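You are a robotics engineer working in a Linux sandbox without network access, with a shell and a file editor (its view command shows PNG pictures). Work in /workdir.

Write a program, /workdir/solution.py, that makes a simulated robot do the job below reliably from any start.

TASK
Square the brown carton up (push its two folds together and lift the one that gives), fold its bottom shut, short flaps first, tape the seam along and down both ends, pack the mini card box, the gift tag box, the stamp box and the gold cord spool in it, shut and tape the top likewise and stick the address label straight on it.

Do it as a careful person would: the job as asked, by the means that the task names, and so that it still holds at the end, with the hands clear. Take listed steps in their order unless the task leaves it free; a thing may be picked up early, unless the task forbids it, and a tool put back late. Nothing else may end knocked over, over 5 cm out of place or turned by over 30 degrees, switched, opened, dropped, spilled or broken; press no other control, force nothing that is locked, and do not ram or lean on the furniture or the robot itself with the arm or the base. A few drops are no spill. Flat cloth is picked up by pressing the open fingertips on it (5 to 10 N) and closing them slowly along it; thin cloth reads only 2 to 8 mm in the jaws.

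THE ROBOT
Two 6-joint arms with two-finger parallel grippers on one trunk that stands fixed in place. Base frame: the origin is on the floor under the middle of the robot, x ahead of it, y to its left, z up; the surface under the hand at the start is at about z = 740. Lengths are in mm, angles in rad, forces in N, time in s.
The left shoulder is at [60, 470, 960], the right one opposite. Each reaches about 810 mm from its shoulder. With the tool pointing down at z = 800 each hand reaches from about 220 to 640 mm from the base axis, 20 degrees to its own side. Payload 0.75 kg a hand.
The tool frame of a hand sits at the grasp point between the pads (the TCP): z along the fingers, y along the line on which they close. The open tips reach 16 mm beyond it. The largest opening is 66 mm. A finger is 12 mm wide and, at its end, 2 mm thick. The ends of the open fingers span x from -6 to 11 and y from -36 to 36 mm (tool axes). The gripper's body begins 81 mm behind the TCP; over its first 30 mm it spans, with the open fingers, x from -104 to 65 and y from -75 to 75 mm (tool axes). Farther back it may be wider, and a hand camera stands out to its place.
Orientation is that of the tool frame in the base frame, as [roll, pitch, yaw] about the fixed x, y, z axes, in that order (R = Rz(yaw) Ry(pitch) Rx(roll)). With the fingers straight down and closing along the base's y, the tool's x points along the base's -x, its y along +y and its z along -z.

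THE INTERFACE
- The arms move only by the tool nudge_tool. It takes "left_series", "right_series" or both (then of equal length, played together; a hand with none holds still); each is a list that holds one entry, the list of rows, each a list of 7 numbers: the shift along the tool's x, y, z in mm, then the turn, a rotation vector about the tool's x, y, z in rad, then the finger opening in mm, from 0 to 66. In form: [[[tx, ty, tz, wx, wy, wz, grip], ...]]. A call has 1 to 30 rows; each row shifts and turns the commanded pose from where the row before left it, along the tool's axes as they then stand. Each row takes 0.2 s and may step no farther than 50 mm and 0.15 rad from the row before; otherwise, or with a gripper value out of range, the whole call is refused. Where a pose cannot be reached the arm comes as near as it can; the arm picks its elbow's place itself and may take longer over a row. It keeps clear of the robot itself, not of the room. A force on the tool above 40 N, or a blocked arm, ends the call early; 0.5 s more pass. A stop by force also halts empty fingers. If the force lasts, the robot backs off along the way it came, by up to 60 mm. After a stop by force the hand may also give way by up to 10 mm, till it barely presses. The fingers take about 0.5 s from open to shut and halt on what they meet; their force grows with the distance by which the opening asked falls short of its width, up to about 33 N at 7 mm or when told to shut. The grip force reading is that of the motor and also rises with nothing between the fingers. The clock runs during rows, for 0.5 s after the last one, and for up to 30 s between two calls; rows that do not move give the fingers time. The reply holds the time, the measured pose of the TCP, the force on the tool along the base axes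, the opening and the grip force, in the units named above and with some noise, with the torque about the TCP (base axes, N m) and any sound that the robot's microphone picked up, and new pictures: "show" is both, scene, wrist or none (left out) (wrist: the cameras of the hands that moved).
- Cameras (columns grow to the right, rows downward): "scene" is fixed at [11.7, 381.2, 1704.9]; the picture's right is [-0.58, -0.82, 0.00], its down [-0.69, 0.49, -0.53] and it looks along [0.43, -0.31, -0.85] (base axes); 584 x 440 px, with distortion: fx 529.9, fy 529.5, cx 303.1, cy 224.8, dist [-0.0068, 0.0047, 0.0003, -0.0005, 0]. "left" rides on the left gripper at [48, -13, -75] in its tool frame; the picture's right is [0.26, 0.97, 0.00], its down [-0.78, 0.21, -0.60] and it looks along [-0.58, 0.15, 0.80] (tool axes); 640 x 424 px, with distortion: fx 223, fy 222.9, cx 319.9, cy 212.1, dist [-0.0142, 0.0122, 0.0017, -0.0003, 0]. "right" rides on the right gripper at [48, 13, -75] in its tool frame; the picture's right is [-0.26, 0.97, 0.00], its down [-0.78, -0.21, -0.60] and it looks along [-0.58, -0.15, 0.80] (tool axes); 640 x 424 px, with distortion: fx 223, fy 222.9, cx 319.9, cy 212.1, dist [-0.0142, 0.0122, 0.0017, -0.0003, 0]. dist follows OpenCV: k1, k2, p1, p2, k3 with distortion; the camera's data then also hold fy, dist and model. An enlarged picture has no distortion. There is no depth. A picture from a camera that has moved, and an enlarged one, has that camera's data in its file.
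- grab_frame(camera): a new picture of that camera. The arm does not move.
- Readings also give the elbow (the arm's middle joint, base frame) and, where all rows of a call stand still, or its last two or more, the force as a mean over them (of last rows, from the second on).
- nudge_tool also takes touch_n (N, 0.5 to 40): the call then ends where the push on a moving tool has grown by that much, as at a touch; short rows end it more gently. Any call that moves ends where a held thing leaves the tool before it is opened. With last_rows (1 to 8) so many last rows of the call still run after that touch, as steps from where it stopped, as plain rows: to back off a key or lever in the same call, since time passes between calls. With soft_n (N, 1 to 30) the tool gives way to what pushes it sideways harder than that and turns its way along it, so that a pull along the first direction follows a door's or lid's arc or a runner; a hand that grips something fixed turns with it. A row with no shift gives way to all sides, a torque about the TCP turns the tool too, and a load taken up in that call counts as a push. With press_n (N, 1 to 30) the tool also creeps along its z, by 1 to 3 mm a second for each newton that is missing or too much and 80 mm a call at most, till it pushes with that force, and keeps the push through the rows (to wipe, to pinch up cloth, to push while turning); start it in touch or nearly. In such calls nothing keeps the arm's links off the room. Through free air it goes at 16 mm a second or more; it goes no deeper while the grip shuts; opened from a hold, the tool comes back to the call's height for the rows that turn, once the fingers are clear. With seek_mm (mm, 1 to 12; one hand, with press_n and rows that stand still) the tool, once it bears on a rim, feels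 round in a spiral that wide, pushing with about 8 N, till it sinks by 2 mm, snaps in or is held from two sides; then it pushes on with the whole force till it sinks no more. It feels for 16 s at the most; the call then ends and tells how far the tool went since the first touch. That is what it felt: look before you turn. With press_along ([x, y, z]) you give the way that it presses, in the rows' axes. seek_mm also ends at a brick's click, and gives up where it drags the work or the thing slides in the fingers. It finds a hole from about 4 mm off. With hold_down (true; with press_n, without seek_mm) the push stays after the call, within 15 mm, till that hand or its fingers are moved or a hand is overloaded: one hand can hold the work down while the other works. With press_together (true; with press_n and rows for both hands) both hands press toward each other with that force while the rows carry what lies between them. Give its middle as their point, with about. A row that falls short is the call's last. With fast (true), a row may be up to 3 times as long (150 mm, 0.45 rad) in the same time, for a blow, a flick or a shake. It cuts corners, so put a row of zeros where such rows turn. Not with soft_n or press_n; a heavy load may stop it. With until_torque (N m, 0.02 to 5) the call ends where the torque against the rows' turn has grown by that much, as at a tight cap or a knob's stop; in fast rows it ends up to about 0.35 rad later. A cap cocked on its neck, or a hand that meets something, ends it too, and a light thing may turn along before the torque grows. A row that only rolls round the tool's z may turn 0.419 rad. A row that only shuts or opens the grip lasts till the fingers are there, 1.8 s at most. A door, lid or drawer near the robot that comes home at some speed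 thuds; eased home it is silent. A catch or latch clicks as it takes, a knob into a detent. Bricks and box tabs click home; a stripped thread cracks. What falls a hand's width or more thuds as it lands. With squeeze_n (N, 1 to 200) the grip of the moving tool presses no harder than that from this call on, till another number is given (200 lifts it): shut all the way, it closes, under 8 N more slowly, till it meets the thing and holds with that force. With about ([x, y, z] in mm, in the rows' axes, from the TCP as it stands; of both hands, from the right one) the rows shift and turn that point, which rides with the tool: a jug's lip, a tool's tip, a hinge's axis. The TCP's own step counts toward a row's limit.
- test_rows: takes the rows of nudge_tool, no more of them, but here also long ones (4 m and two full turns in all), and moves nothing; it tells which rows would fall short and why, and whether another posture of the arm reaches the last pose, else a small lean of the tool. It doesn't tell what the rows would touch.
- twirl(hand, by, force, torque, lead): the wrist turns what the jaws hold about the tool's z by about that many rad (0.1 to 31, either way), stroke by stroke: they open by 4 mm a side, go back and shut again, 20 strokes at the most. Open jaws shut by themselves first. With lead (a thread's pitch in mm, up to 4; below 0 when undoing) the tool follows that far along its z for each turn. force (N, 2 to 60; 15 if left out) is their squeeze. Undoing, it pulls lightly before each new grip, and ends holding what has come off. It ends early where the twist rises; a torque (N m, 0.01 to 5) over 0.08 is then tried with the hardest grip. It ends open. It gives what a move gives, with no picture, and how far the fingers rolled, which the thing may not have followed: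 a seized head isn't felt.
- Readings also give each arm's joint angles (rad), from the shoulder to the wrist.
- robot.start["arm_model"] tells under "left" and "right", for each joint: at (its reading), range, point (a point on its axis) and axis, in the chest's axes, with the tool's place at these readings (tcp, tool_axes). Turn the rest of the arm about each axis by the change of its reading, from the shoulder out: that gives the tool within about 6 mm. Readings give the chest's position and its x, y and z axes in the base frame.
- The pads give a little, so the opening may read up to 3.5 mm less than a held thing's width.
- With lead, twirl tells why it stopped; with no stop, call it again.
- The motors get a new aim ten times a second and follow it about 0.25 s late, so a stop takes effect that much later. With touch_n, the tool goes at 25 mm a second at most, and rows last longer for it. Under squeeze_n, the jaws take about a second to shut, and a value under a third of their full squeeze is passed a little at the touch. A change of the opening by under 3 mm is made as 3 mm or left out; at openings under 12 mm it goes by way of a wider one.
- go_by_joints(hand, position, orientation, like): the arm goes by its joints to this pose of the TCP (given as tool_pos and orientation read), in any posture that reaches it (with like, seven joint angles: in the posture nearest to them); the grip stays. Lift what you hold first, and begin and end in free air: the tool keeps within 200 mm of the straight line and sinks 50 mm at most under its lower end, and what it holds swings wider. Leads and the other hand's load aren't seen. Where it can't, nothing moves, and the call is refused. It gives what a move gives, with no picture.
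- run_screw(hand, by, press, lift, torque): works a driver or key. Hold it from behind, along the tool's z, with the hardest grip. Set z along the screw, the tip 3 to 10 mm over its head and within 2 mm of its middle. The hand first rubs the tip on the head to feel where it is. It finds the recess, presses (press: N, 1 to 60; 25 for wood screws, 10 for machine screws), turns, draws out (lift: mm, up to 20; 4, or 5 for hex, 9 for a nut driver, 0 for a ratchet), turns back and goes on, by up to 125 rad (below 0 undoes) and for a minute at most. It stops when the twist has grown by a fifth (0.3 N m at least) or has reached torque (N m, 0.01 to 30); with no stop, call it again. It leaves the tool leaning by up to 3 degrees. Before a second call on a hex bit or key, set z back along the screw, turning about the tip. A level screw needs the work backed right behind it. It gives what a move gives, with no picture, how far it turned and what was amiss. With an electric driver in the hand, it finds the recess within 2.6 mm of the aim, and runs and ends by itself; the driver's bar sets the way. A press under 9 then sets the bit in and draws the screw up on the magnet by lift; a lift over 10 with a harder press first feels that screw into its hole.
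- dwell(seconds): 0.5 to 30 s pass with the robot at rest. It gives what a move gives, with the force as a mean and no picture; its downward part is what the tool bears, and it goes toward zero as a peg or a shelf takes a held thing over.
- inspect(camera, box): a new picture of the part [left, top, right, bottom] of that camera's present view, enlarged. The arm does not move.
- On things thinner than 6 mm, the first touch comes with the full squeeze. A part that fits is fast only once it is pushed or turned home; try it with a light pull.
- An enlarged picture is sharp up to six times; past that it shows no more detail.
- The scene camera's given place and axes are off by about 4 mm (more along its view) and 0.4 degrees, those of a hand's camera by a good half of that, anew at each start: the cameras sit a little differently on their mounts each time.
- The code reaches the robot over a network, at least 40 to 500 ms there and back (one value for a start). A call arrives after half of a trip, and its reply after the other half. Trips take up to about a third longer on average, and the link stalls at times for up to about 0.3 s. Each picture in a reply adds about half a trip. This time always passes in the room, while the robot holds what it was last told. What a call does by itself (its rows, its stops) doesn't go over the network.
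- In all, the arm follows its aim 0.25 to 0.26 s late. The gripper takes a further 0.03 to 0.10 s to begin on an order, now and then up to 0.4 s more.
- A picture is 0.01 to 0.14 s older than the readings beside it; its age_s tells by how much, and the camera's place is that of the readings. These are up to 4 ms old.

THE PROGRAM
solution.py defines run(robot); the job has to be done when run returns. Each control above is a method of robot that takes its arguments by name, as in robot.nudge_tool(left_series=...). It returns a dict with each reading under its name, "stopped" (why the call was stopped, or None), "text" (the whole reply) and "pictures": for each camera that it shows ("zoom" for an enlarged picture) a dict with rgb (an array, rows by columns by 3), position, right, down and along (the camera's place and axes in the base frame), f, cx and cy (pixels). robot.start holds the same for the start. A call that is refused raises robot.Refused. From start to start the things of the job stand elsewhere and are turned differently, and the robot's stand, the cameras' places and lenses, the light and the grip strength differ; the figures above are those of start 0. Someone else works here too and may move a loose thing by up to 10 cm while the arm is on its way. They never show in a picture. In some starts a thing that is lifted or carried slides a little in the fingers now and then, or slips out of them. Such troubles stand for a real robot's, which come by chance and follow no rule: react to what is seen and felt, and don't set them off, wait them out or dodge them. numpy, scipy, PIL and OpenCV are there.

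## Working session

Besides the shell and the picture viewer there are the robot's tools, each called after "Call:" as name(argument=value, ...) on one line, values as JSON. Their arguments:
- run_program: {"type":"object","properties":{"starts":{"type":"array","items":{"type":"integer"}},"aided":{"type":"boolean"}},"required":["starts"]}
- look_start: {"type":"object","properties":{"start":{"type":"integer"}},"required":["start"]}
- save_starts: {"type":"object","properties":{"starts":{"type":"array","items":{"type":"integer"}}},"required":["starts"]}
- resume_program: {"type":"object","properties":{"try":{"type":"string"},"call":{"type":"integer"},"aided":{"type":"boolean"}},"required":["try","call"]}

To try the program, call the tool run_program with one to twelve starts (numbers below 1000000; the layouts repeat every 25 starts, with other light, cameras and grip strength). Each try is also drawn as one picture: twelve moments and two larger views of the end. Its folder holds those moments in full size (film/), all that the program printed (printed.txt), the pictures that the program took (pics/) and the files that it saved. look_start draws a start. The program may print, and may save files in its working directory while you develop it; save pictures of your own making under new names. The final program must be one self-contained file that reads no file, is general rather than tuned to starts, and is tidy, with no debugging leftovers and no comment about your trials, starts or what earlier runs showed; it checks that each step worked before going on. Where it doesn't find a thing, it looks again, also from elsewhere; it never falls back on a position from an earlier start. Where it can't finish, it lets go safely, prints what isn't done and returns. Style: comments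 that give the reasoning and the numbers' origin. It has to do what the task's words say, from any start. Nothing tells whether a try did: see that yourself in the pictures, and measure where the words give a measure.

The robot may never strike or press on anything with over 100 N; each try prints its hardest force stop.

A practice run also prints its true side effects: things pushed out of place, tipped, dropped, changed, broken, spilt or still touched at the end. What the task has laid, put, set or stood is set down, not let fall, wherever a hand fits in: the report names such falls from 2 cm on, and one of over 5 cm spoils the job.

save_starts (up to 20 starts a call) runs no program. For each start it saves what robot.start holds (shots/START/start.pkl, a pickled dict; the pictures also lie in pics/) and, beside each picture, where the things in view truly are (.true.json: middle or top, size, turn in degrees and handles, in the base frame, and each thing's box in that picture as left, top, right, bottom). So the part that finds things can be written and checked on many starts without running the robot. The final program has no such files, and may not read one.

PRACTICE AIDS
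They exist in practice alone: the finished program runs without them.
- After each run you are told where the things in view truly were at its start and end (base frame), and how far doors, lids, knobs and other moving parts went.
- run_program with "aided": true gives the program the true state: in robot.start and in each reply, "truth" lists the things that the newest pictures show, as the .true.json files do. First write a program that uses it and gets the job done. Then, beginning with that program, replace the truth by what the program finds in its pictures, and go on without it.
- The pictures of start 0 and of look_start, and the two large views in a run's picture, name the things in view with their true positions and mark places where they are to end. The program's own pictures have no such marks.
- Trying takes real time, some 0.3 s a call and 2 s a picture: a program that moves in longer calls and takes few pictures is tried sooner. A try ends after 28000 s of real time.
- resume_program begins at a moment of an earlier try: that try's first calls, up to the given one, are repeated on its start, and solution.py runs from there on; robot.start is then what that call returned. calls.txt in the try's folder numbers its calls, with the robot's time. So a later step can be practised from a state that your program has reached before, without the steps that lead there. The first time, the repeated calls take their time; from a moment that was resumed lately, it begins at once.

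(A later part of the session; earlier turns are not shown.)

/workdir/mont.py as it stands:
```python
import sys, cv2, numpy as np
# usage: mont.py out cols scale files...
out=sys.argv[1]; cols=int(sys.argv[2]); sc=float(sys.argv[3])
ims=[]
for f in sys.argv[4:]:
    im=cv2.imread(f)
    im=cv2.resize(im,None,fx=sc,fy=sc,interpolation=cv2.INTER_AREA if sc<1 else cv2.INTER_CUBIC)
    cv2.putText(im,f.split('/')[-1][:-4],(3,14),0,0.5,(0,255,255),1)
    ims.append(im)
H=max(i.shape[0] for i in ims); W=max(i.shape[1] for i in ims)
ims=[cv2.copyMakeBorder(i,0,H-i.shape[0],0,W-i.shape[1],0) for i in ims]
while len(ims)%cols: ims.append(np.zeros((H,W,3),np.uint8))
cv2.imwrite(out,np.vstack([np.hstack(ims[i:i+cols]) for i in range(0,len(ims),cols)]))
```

```bash
cd /workdir; head -30 runs/004_start0/printed.txt | cut -c1-150 | grep -v "^left_\|^chest"; P=runs/004_start0/pics; ls $P/*.png; python3 mont.py v/a.png 3 1 $(ls $P/*.png | tail -n +4 | head -9)
```

```text
2.2 [381.8, -519.2, 1043.1] [3.14, -0.024, -3.142] [8.1, -0.4, 2.9] 66.1 None
3.0 [381.7, -519.1, 1043.0] [3.138, -0.024, -3.142] [8.3, 0.8, 2.2] 66.1 None
3.8 [381.7, -519.1, 1043.0] [3.138, -0.024, -3.142] [8.3, -1.1, 2.8] 66.1 None
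4.5 [381.7, -519.1, 1043.0] [3.138, -0.024, -3.142] [8.0, 0.0, 3.1] 66.1 None
time_s: 4.5
right_tool_pos: [381.7, -519.1, 1043.0]
right_orientation: [3.138, -0.024, -3.142]
right_ft_force: [8.0, 0.0, 3.1]
right_mean force: [8.26, -0.43, 2.66]
right_moment: [-0.06, 0.12, -0.06]
right_gripper_width: 66.1
right_gripper_force: 0.0
right_joint angles: [-0.15, -0.094, 0.0, 1.738, 0.0, 1.524, -0.152]
right_elbow: [90.9, -474.9, 1263.8]
right joints allow a turn about the tool's z of: [3.142, -2.793]
20 5.3 [380.2, -518.8, 1024.5] [3.14, -0.019, -3.14] [4.7, -0.2, 2.5] 66.1 None
-20 6.1 [378.4, -518.4, 1038.0] [3.136, -0.035, -3.138] [-0.5, 0.9, -4.5] 66.1 None
20 6.8 [380.4, -519.0, 1025.0] [3.14, -0.019, -3.14] [5.6, 0.0, 3.2] 66.1 None
-20 7.6 [378.0, -518.4, 1037.3] [3.137, -0.037, -3.138] [-0.7, 0.3, -4.7] 66.1 None
runs/004_start0/pics/000_left.png
runs/004_start0/pics/000_right.png
runs/004_start0/pics/000_scene.png
runs/004_start0/pics/038_zoom.png
runs/004_start0/pics/039_zoom.png
runs/004_start0/pics/040_zoom.png
runs/004_start0/pics/041_zoom.png
runs/004_start0/pics/043_zoom.png
runs/004_start0/pics/045_zoom.png
runs/004_start0/pics/047_zoom.png
runs/004_start0/pics/051_left.png
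runs/004_start0/pics/052_zoom.png
runs/004_start0/pics/053_zoom.png
```

View /workdir/v/a.png

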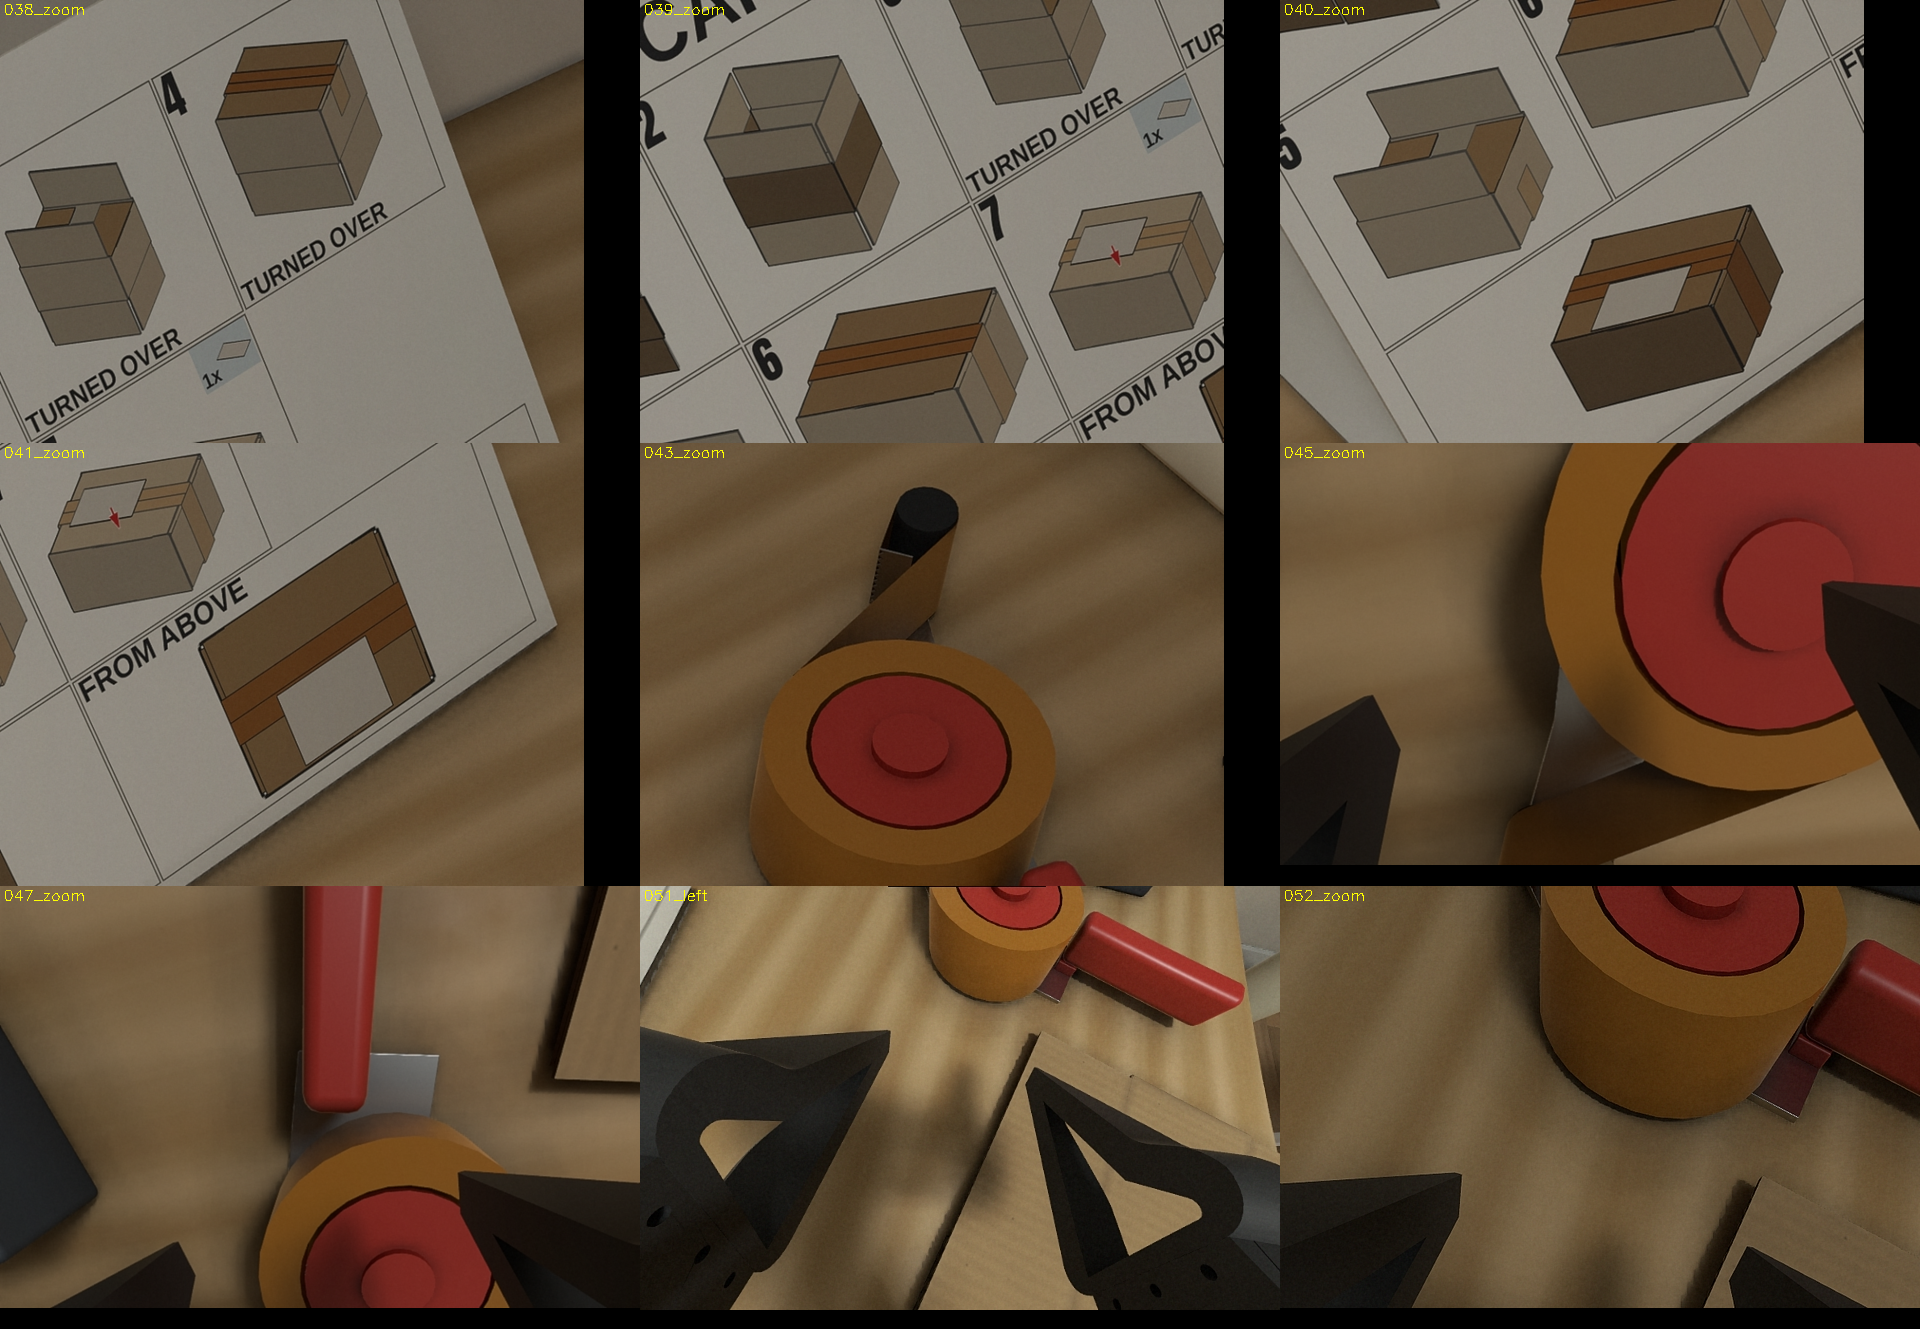

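```bash
cd /workdir
cat > dv.py <<'EOF'
import numpy as np, cv2, json, pickle
from scipy.spatial.transform import Rotation as Rot
def loadpic(path):
    d=json.load(open(path[:-4]+'.json')); d={k:(np.array(v) if isinstance(v,list) else v) for k,v in d.items()}
    d['rgb']=cv2.imread(path)[:,:,::-1].copy(); return d
def camRt(p):
    R=np.array([p['right'],p['down'],p['along']],float); u,_,v=np.linalg.svd(R); return u@v, np.array(p['position'],float)
def proj(p,P,Rt=None):
    R,t=Rt or camRt(p); X=(np.asarray(P,float)-t)@R.T
    x=X[...,0]/X[...,2]; y=X[...,1]/X[...,2]
    if 'dist' in p:
        k1,k2,p1,p2,k3=p['dist']; r2=x*x+y*y; g=1+k1*r2+k2*r2*r2
        x,y=x*g+2*p1*x*y+p2*(r2+2*x*x), y*g+p1*(r2+2*y*y)+2*p2*x*y
    return np.stack([p['f']*x+p['cx'],p.get('fy',p['f'])*y+p['cy']],-1)
def truth(s):
    T={}
    for c in ['scene','right','left']:
        for t in json.load(open(f'shots/{s}/pics/000_{c}.true.json'))['things']: T[t['name']]=t
    return T
EOF
python3 -c "
from dv import *
out=[]
for s in [0,4,10]:
    T=truth(s); S=pickle.load(open(f'shots/{s}/start.pkl','rb'))
    c=T['brown carton']; a=np.radians(c['yaw']); ex=np.array([np.cos(a),np.sin(a),0]); ey=np.array([-np.sin(a),np.cos(a),0]); o=np.array(c['centre'],float)
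    segs=[[o+ex*x0+ey*y0+[0,0,9],o+ex*x1+ey*y1+[0,0,9]] for x0,y0,x1,y1 in [(-110,-130,270,-130),(-110,130,270,130),(-110,-130,-110,130),(270,-130,270,130),(50,-130,50,130)]]
    for n in ['mini card box','gift tag box','stamp box']:
        t=T[n]; a=np.radians(t['yaw']); ex=np.array([np.cos(a),np.sin(a),0])*t['size'][0]/2; ey=np.array([-np.sin(a),np.cos(a),0])*t['size'][1]/2; o=np.array(t['centre'][:2]+[t['foot_top_z'][1]])
        q=[o+ex+ey,o+ex-ey,o-ex-ey,o-ex+ey]; segs+=[[q[i],q[i-1]] for i in range(4)]
    row=[]
    for cam in ['left','right']:
        p=S['pictures'][cam]; im=p['rgb'].copy()
        for A,B in segs:
            uv=proj(p,np.linspace(A,B,12)); 
            for u in uv:
                if abs(u).max()<1e3: cv2.circle(im,tuple(int(round(v)) for v in u),1,(0,255,255),-1)
        row.append(im[:300])
    out.append(np.hstack(row))
cv2.imwrite('v/a.png',np.vstack(out)[:,:,::-1])
"
```

```text
(no output)
```

View /workdir/v/a.png

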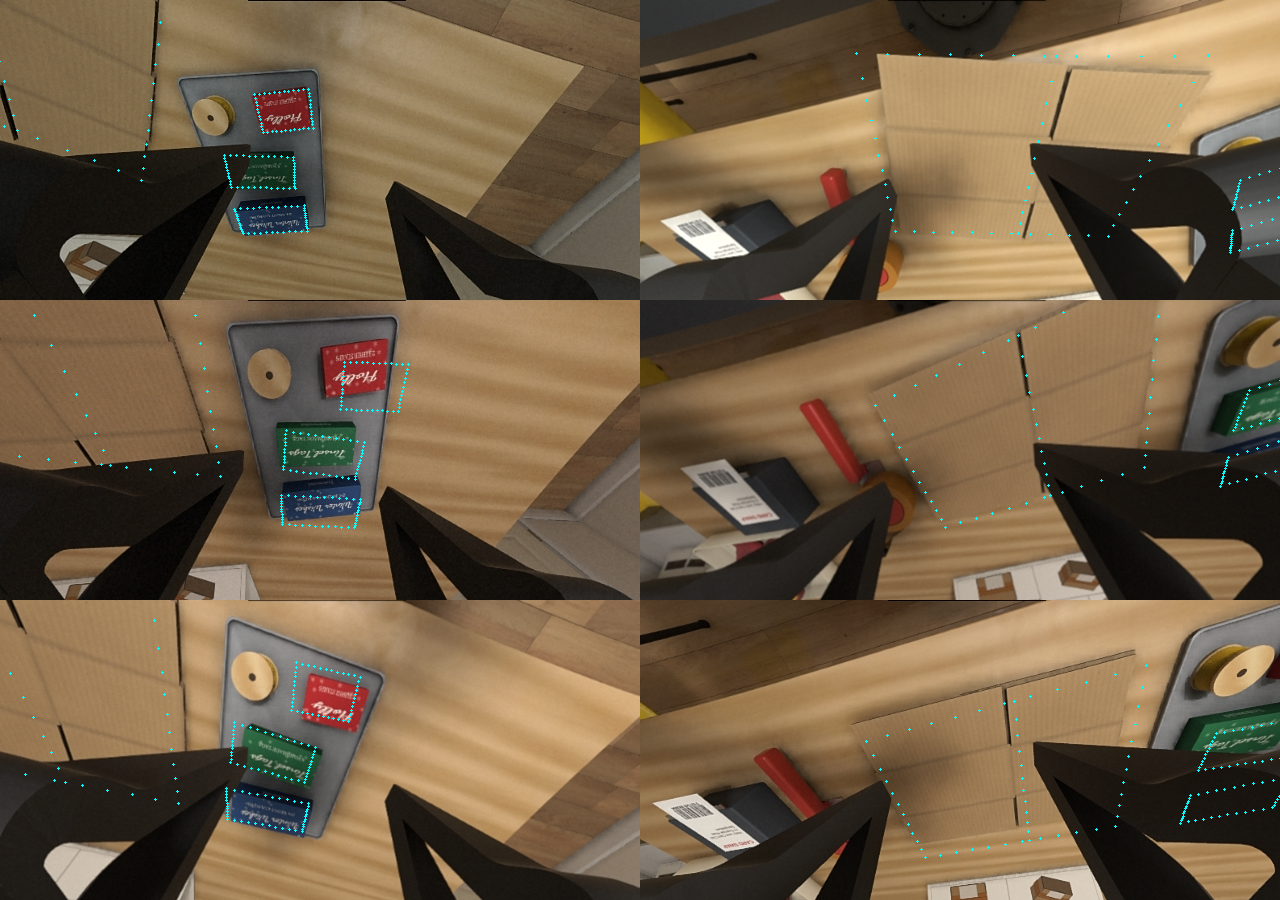

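```bash
mkdir -p /workdir/src; cd /workdir; cat > src/a_geom.py <<'EOF'
import cv2
import numpy as np
from scipy import ndimage
from scipy.optimize import least_squares
from scipy.spatial.transform import Rotation

# ---------------------------------------------------------------------------
# Geometry. A pose is a 4 x 4 matrix in the base frame; lengths are in mm.
# ---------------------------------------------------------------------------
X, Y, Z = np.eye(3)
DEG = np.pi / 180
HANDS = ("left", "right")


class Trouble(Exception):
    """A step that could not be done."""


def unit(v):
    v = np.asarray(v, float)
    return v / np.linalg.norm(v)


def rot(v):
    """Matrix of a rotation vector."""
    return cv2.Rodrigues(np.asarray(v, float).reshape(3, 1))[0]


def rotvec(R):
    return Rotation.from_matrix(R).as_rotvec()


def pose(p=(0, 0, 0), R=None):
    T = np.eye(4)
    T[:3, 3] = p
    if R is not None:
        T[:3, :3] = R
    return T


def inv(T):
    return pose(-T[:3, :3].T @ T[:3, 3], T[:3, :3].T)


def at(T, P):
    """Points given in the frame T, in the frame that T is given in."""
    return np.asarray(P, float) @ T[:3, :3].T + T[:3, 3]


def shifted(T, d):
    return pose(d) @ T


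def turn_about(point, v):
    R = rot(v)
    return pose(np.asarray(point, float) - R @ point, R)


def axes(z, x=None, y=None):
    """Rotation with this z axis and with x (or y) as near as can be to the given way."""
    z = unit(z)
    if x is not None:
        x = unit(np.asarray(x, float) - z * (z @ x))
        return np.column_stack([x, np.cross(z, x), z])
    y = unit(np.asarray(y, float) - z * (z @ y))
    return np.column_stack([np.cross(y, z), y, z])


def blend(A, B, s):
    R = A[:3, :3] @ rot(s * rotvec(A[:3, :3].T @ B[:3, :3]))
    return pose(A[:3, 3] + s * (B[:3, 3] - A[:3, 3]), R)


def gap(A, B):
    """Distance and angle between two poses."""
    return np.linalg.norm(A[:3, 3] - B[:3, 3]), np.linalg.norm(rotvec(A[:3, :3].T @ B[:3, :3]))


def wrap(a):
    return (a + np.pi) % (2 * np.pi) - np.pi


def heading(v):
    return np.arctan2(v[1], v[0])


def level(angle):
    return np.array([np.cos(angle), np.sin(angle), 0.0])


def rx(a):
    c, s = np.cos(a), np.sin(a)
    return np.array([[1, 0, 0], [0, c, -s], [0, s, c]])


def ry(a):
    c, s = np.cos(a), np.sin(a)
    return np.array([[c, 0, s], [0, 1, 0], [-s, 0, c]])


def rz(a):
    c, s = np.cos(a), np.sin(a)
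    return np.array([[c, -s, 0], [s, c, 0], [0, 0, 1]])

EOF
cat > src/b_kin.py <<'EOF'

class Chain:
    """One arm: waist, shoulder, elbow and a wrist whose three axes meet in a point.

    Its angles are those of the readings without the unused third one; waist, forearm roll and
    tool roll are signed so that the same formulas serve both arms.
    """

    def __init__(self, model, chest):
        used = [0, 1, 3, 4, 5, 6]
        point = np.array(model["point"])[used] + chest
        self.side = 1 if point[0][1] > 0 else -1
        self.sign = np.array([-self.side, 1, 1, -self.side, 1, -self.side])
        self.limit = np.sort(np.array(model["range"])[used] * self.sign[:, None], axis=1)
        self.shoulder = point[1]
        upper = point[2] - point[1]
        self.upper = np.linalg.norm(upper)
        self.fore = np.linalg.norm(point[4] - point[2])
        self.hand = np.linalg.norm(np.array(model["tcp"]) + chest - point[4])
        q = self.angles(model["at"])
        self.crook = np.arctan2(upper @ level(q[0]), upper[2]) - q[1]

    def angles(self, reading):
        return np.array(reading)[[0, 1, 3, 4, 5, 6]] * self.sign

    def reading(self, q):
        return np.insert(q * self.sign, 2, 0.0).tolist()

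    def links(self, q):
        """Elbow, wrist, the six joint axes and the tool's pose."""
        R0 = rz(q[0])
        elbow = self.shoulder + self.upper * (R0 @ ry(q[1] + self.crook)[:, 2])
        R2 = R0 @ ry(q[1] + q[2])
        wrist = elbow + self.fore * R2[:, 2]
        R4 = R2 @ rz(q[3]) @ ry(q[4])
        R = R4 @ rz(q[5])
        joint_axes = np.array([Z, R0[:, 1], R0[:, 1], R2[:, 2], R4[:, 1], R[:, 2]])
        return elbow, wrist, joint_axes, pose(wrist + self.hand * R[:, 2], R)

    def forward(self, q):
        return self.links(q)[3]

    def jacobian(self, q):
        elbow, wrist, a, T = self.links(q)
        arms = T[:3, 3] - np.array([self.shoulder, self.shoulder, elbow, wrist, wrist, wrist])
        return np.vstack([np.cross(a, arms).T, a.T])

    def inverse(self, T, near=None, flip=None):
        """Angles for a tool pose (elbow up); a pose out of reach gives the stretched arm.

        Of the two wrist postures it takes the one nearer to `near`, or the one named by `flip`.
        """
        w = T[:3, 3] - self.hand * T[:3, 2] - self.shoulder
        waist = np.arctan2(w[1], w[0])
        d = np.linalg.norm(w)
        bend = np.arccos(np.clip((d * d - self.upper ** 2 - self.fore ** 2) / (2 * self.upper * self.fore), -1, 1))
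        lean = np.arctan2(np.hypot(w[0], w[1]), w[2]) - np.arctan2(
            self.fore * np.sin(bend), self.upper + self.fore * np.cos(bend))
        M = (rz(waist) @ ry(lean + bend)).T @ T[:3, :3]
        found = []
        for s in ((1, -1) if flip is None else (-1,) if flip else (1,)):
            q = np.array([waist, lean - self.crook, bend + self.crook, np.arctan2(s * M[1, 2], s * M[0, 2]),
                          s * np.arccos(np.clip(M[2, 2], -1, 1)), np.arctan2(s * M[2, 1], -s * M[2, 0])])
            if near is not None:
                q[[3, 5]] = near[[3, 5]] + wrap(q[[3, 5]] - near[[3, 5]])
            found.append(q)
        return found[0] if near is None else min(found, key=lambda q: np.abs(q - near).sum())

    def room(self, q):
        """How far (rad) the angles are from the nearest joint stop or from the stretched arm."""
        return min((q - self.limit[:, 0]).min(), (self.limit[:, 1] - q).min(), q[2] - self.crook - 0.05)

EOF
cat > build.py <<'EOF'
import sys
parts=sys.argv[1:]
open('solution.py','w').write('\n'.join(open(p if '/' in p else 'src/'+p).read() for p in parts))
EOF
cat > src/x_cal.py <<'EOF'
import pickle
def run(robot):
    S=robot.start
    log=[]
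    T={t['name']:t for t in S['truth']}
    c=np.array(T['brown carton']['centre']); c=c+80*level(T['brown carton']['yaw']*DEG)
    rng=np.random.default_rng(1)
    ch={h:Chain(S['arm_model'][h],np.array(S['chest position'])) for h in HANDS}
    def goto(h,Tg,q=None):
        kw={} if q is None else dict(like=ch[h].reading(q))
        r=robot.go_by_joints(hand=h,position=Tg[:3,3].tolist(),orientation=Rotation.from_matrix(Tg[:3,:3]).as_euler('xyz').tolist(),**kw)
        return r
    down=axes(-Z,x=-X)
    for h in HANDS: goto(h,pose([330,ch[h].side*520,1050],down))
    r=robot.grab_frame(camera='scene'); scene=r['pictures']['scene']; truth=r['truth']
    for h in HANDS:
        n=0
        while n<24:
            az=rng.uniform(-np.pi,np.pi); tilt=rng.uniform(0,55)*DEG
            d=level(az)*np.sin(tilt)-Z*np.cos(tilt)
            if d[0]<-0.3: continue
            R=axes(d,x=level(rng.uniform(-np.pi,np.pi)))@ry(0.28)
            p=c-d*rng.uniform(250,330)-R@np.array([48,0,-75])
            Tg=pose(p,R); q=ch[h].inverse(Tg)
            if p[2]<880 or p[0]<250 or p[0]>560 or ch[h].room(q)<0.15 or abs(q[5])>2.2 or abs(q[3])>1.6 or q[4]<0.3: continue
            try: r=goto(h,Tg,q)
            except robot.Refused as e: print('refused',e); continue
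            robot.dwell(seconds=0.5)
            r=robot.grab_frame(camera=h)
            r2=robot.dwell(seconds=0.5)
            log.append(dict(h=h,T=Tg,q=q,r={k:v for k,v in r2.items() if k not in('pictures','truth','text')},pic=r['pictures'][h]))
            n+=1
        goto(h,pose([330,ch[h].side*520,1050],down))
    pickle.dump(dict(start=S,log=log,scene=scene,truth=truth),open('cal.pkl','wb'))
EOF
python3 build.py a_geom.py b_kin.py x_cal.py; python3 -c "
import pickle
exec(open('solution.py').read())
for s in range(0,25,6):
  S=pickle.load(open(f'shots/{s}/start.pkl','rb'))
  for h in HANDS:
    c=Chain(S['arm_model'][h],np.array(S['chest position'])); q=c.angles(S['arm_model'][h]['at']); T=c.forward(q)
    Tr=pose(S[h+'_tool_pos'],Rotation.from_euler('xyz',S[h+'_orientation']).as_matrix())
    print(c.shoulder,np.round([c.upper,c.fore,c.hand,c.crook],4),np.round(gap(T,Tr),4),np.round(c.inverse(Tr)-q,4))
"
```

```text
[ 60.2 470.  960. ] [3.058943e+02 3.000034e+02 1.997362e+02 1.959000e-01] [0.2723 0.0006] [-0.0001 -0.0009  0.0016  0.0001 -0.0012 -0.0003]
[  60.2 -470.   960. ] [3.058657e+02 2.999837e+02 1.996574e+02 1.959000e-01] [0.2943 0.0008] [ 0.0001 -0.0024  0.0049 -0.0001 -0.0033 -0.    ]
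[ 60.1 470.  960. ] [3.058151e+02 3.000107e+02 1.997363e+02 1.961000e-01] [0.1347 0.0008] [-0.0005 -0.0005  0.0008  0.0006 -0.0006 -0.001 ]
[  60.1 -470.   960. ] [3.058698e+02 3.000028e+02 1.997639e+02 1.960000e-01] [0.133  0.0025] [ 0.0007 -0.0002  0.0003 -0.0018 -0.0009  0.0018]
[ 59.9 470.1 960. ] [3.058608e+02 3.000620e+02 1.996527e+02 1.958000e-01] [0.1489 0.0014] [-0.0004  0.     -0.0002  0.0008 -0.0005 -0.0015]
[  59.9 -469.9  960. ] [3.058196e+02 2.999990e+02 1.997621e+02 1.960000e-01] [0.0719 0.0004] [-0.0001 -0.0003  0.0004  0.0001 -0.0001  0.0003]
[ 60.  470.2 959.9] [3.058320e+02 3.000048e+02 1.997423e+02 1.959000e-01] [0.34   0.0008] [-0.0012 -0.     -0.0003  0.0002 -0.0004 -0.0016]
[  60.  -469.8  959.9] [3.058111e+02 2.999832e+02 1.997733e+02 1.961000e-01] [0.3174 0.0016] [ 0.0002 -0.0011  0.0015 -0.0016 -0.0004  0.0004]
[ 59.9 470.  959.9] [3.058172e+02 2.999979e+02 1.997374e+02 1.958000e-01] [0.0563 0.0013] [-0.0002 -0.0007  0.0005  0.0001 -0.0005 -0.0012]
[  59.9 -470.   959.9] [3.058529e+02 2.999656e+02 1.997606e+02 1.959000e-01] [0.4561 0.0018] [ 0.0003  0.0022 -0.005  -0.0011  0.003   0.0015]
```

Call:
run_program(starts=[10,4], aided=true)

```text
start 10: the program ran to its end; ended at 218 s after 197 calls; force stops 0; side effects: none; picture: runs/005_start10/film.png
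truly, at the start (base frame, mm): brown carton middle [498.0, 40.0, 742.0], turned -90.0 degrees; mini card box middle [588.0, 295.0, 761.0], turned -88.0 degrees; brown carton inside top [453.0, 40.0, 823.0], turned -90.0 degrees; gift tag box middle [498.0, 290.0, 758.0], turned -93.0 degrees; stamp box middle [410.0, 338.0, 759.0], turned -86.0 degrees; gold cord spool middle [410.0, 243.0, 761.0], turned 90.0 degrees; address label middle [447.0, -495.0, 815.0], turned -90.0 degrees; goods tray middle [498.0, 295.0, 745.0], turned -90.0 degrees; brown carton back bottom flap middle [407.0, -120.0, 751.0], turned to 0.0 degrees (shut 90.0, open 0.0); brown carton right bottom flap middle [411.0, -150.0, 745.0], turned to -0.0 degrees (shut 90.0, open 0.0); brown carton front bottom flap middle [407.0, 40.0, 742.0], turned to 0.0 degrees (shut 90.0, open 0.0); brown carton left bottom flap middle [411.0, 70.0, 748.0], turned to 0.0 degrees (shut 90.0, open 0.0); brown carton back wall middle [498.0, -120.0, 751.0], turned to 178.0 degrees (shut 90.0, open 0.0); brown carton right wall middle [498.0, -150.0, 745.0], turned to 2.0 degrees (shut 90.0, open 0.0); brown carton left wall middle [498.0, 70.0, 748.0], turned to 2.0 degrees (shut 90.0, open 0.0); brown carton back top flap middle [589.0, -120.0, 751.0], turned to 0.0 degrees (shut 90.0, open 0.0)
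truly, at the end (base frame, mm): brown carton middle [498.0, 40.0, 742.0], turned -90.0 degrees; mini card box middle [588.0, 295.0, 761.0], turned -88.0 degrees; brown carton inside top [453.0, 40.0, 823.0], turned -90.0 degrees; gift tag box middle [498.0, 290.0, 758.0], turned -93.0 degrees; stamp box middle [410.0, 338.0, 759.0], turned -86.0 degrees; gold cord spool middle [410.0, 243.0, 761.0], turned 90.0 degrees; address label middle [447.0, -495.0, 815.0], turned -90.0 degrees; label feeder middle [473.0, -495.0, 777.0], turned -90.0 degrees; red tape gun middle [523.0, -345.0, 769.0], turned 0.0 degrees; goods tray middle [498.0, 295.0, 745.0], turned -90.0 degrees
truly, parts that move: brown carton back bottom flap turns from 90 (shut) to 0 (open) degrees: 0 at the start, 0 to 0 on the way, 0 at the end; brown carton right bottom flap turns from 90 (shut) to 0 (open) degrees: -0 at the start, -0 to -0 on the way, -0 at the end; brown carton front bottom flap turns from 90 (shut) to 0 (open) degrees: 0 at the start, 0 to 0 on the way, 0 at the end; brown carton left bottom flap turns from 90 (shut) to 0 (open) degrees: 0 at the start, 0 to 0 on the way, 0 at the end; brown carton back wall turns from 90 (shut) to 0 (open) degrees: 178 at the start, 178 to 178 on the way, 178 at the end; brown carton right wall turns from 90 (shut) to 0 (open) degrees: 2 at the start, 2 to 2 on the way, 2 at the end; brown carton left wall turns from 90 (shut) to 0 (open) degrees: 2 at the start, 2 to 2 on the way, 2 at the end; brown carton back top flap turns from 90 (shut) to 0 (open) degrees: 0 at the start, 0 to 0 on the way, 0 at the end

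start 4: the program ran to its end; ended at 236 s after 197 calls; force stops 0; side effects: none; picture: runs/005_start4/film.png
truly, at the start (base frame, mm): brown carton middle [364.0, 157.0, 742.0], turned -82.0 degrees; mini card box middle [487.0, 445.0, 761.0], turned -79.0 degrees; brown carton inside top [320.0, 151.0, 823.0], turned -82.0 degrees; gift tag box middle [399.0, 426.0, 758.0], turned -84.0 degrees; stamp box middle [304.0, 460.0, 759.0], turned -77.0 degrees; gold cord spool middle [319.0, 366.0, 761.0], turned 99.0 degrees; address label middle [357.0, -382.0, 815.0], turned -90.0 degrees; goods tray middle [398.0, 431.0, 745.0], turned -81.0 degrees; brown carton back bottom flap middle [295.0, -14.0, 751.0], turned to 0.0 degrees (shut 90.0, open 0.0); brown carton back wall middle [386.0, -2.0, 751.0], turned to 178.0 degrees (shut 90.0, open 0.0); brown carton front bottom flap middle [274.0, 144.0, 742.0], turned to 0.0 degrees (shut 90.0, open 0.0); brown carton left wall middle [360.0, 187.0, 748.0], turned to 2.0 degrees (shut 90.0, open 0.0); brown carton left bottom flap middle [273.0, 175.0, 748.0], turned to 0.0 degrees (shut 90.0, open 0.0); brown carton left top flap middle [447.0, 199.0, 748.0], turned to 0.0 degrees (shut 90.0, open 0.0); brown carton back top flap middle [476.0, 11.0, 751.0], turned to 0.0 degrees (shut 90.0, open 0.0); brown carton front top flap middle [454.0, 169.0, 742.0], turned to 0.0 degrees (shut 90.0, open 0.0)
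truly, at the end (base frame, mm): brown carton middle [364.0, 157.0, 742.0], turned -82.0 degrees; mini card box middle [487.0, 445.0, 761.0], turned -79.0 degrees; brown carton inside top [320.0, 151.0, 823.0], turned -82.0 degrees; gift tag box middle [399.0, 426.0, 758.0], turned -84.0 degrees; stamp box middle [304.0, 460.0, 759.0], turned -77.0 degrees; gold cord spool middle [319.0, 366.0, 761.0], turned 99.0 degrees; address label middle [357.0, -382.0, 815.0], turned -90.0 degrees; label feeder middle [383.0, -382.0, 777.0], turned -90.0 degrees; goods tray middle [398.0, 431.0, 745.0], turned -81.0 degrees; red t-shirt middle [588.0, -518.0, 779.0], its own corners (two of the hem, then the upper outer ends) [[574.0, -485.0, 746.0], [560.0, -508.0, 746.0], [605.0, -594.0, 745.0], [521.0, -419.0, 745.0]], the middle of its top edge [618.0, -467.0, 745.0], 20% lying open; shirt basket middle [583.0, -518.0, 765.0], turned -90.0 degrees; brown carton left wall middle [360.0, 187.0, 748.0], turned to 2.0 degrees (shut 90.0, open 0.0)
truly, parts that move: brown carton back bottom flap turns from 90 (shut) to 0 (open) degrees: 0 at the start, 0 to 0 on the way, 0 at the end; brown carton back wall turns from 90 (shut) to 0 (open) degrees: 178 at the start, 178 to 178 on the way, 178 at the end; brown carton front bottom flap turns from 90 (shut) to 0 (open) degrees: 0 at the start, 0 to 0 on the way, 0 at the end; brown carton left wall turns from 90 (shut) to 0 (open) degrees: 2 at the start, 2 to 2 on the way, 2 at the end; brown carton left bottom flap turns from 90 (shut) to 0 (open) degrees: 0 at the start, 0 to 0 on the way, 0 at the end; brown carton left top flap turns from 90 (shut) to 0 (open) degrees: 0 at the start, 0 to 0 on the way, 0 at the end; brown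 carton back top flap turns from 90 (shut) to 0 (open) degrees: 0 at the start, 0 to 0 on the way, 0 at the end; brown carton front top flap turns from 90 (shut) to 0 (open) degrees: 0 at the start, 0 to 0 on the way, 0 at the end
```

```bash
cd /workdir; ls -la --time-style=full-iso runs/005_start10/ runs/005_start4 | grep -E "cal.pkl|solution"; P=runs/005_start10/pics; python3 mont.py v/a.png 4 0.62 $(ls $P/*.png | tail -n +5 | awk 'NR%3==0')
```

```text
-rw-r--r-- 1 agent agent 42341732 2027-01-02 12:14:35.892726303 +0000 cal.pkl
-rw-r--r-- 1 agent agent     7527 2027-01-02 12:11:47.324313691 +0000 solution.py
-rw-r--r-- 1 agent agent 42342355 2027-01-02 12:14:46.608726755 +0000 cal.pkl
-rw-r--r-- 1 agent agent     7527 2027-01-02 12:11:47.660093791 +0000 solution.py
```

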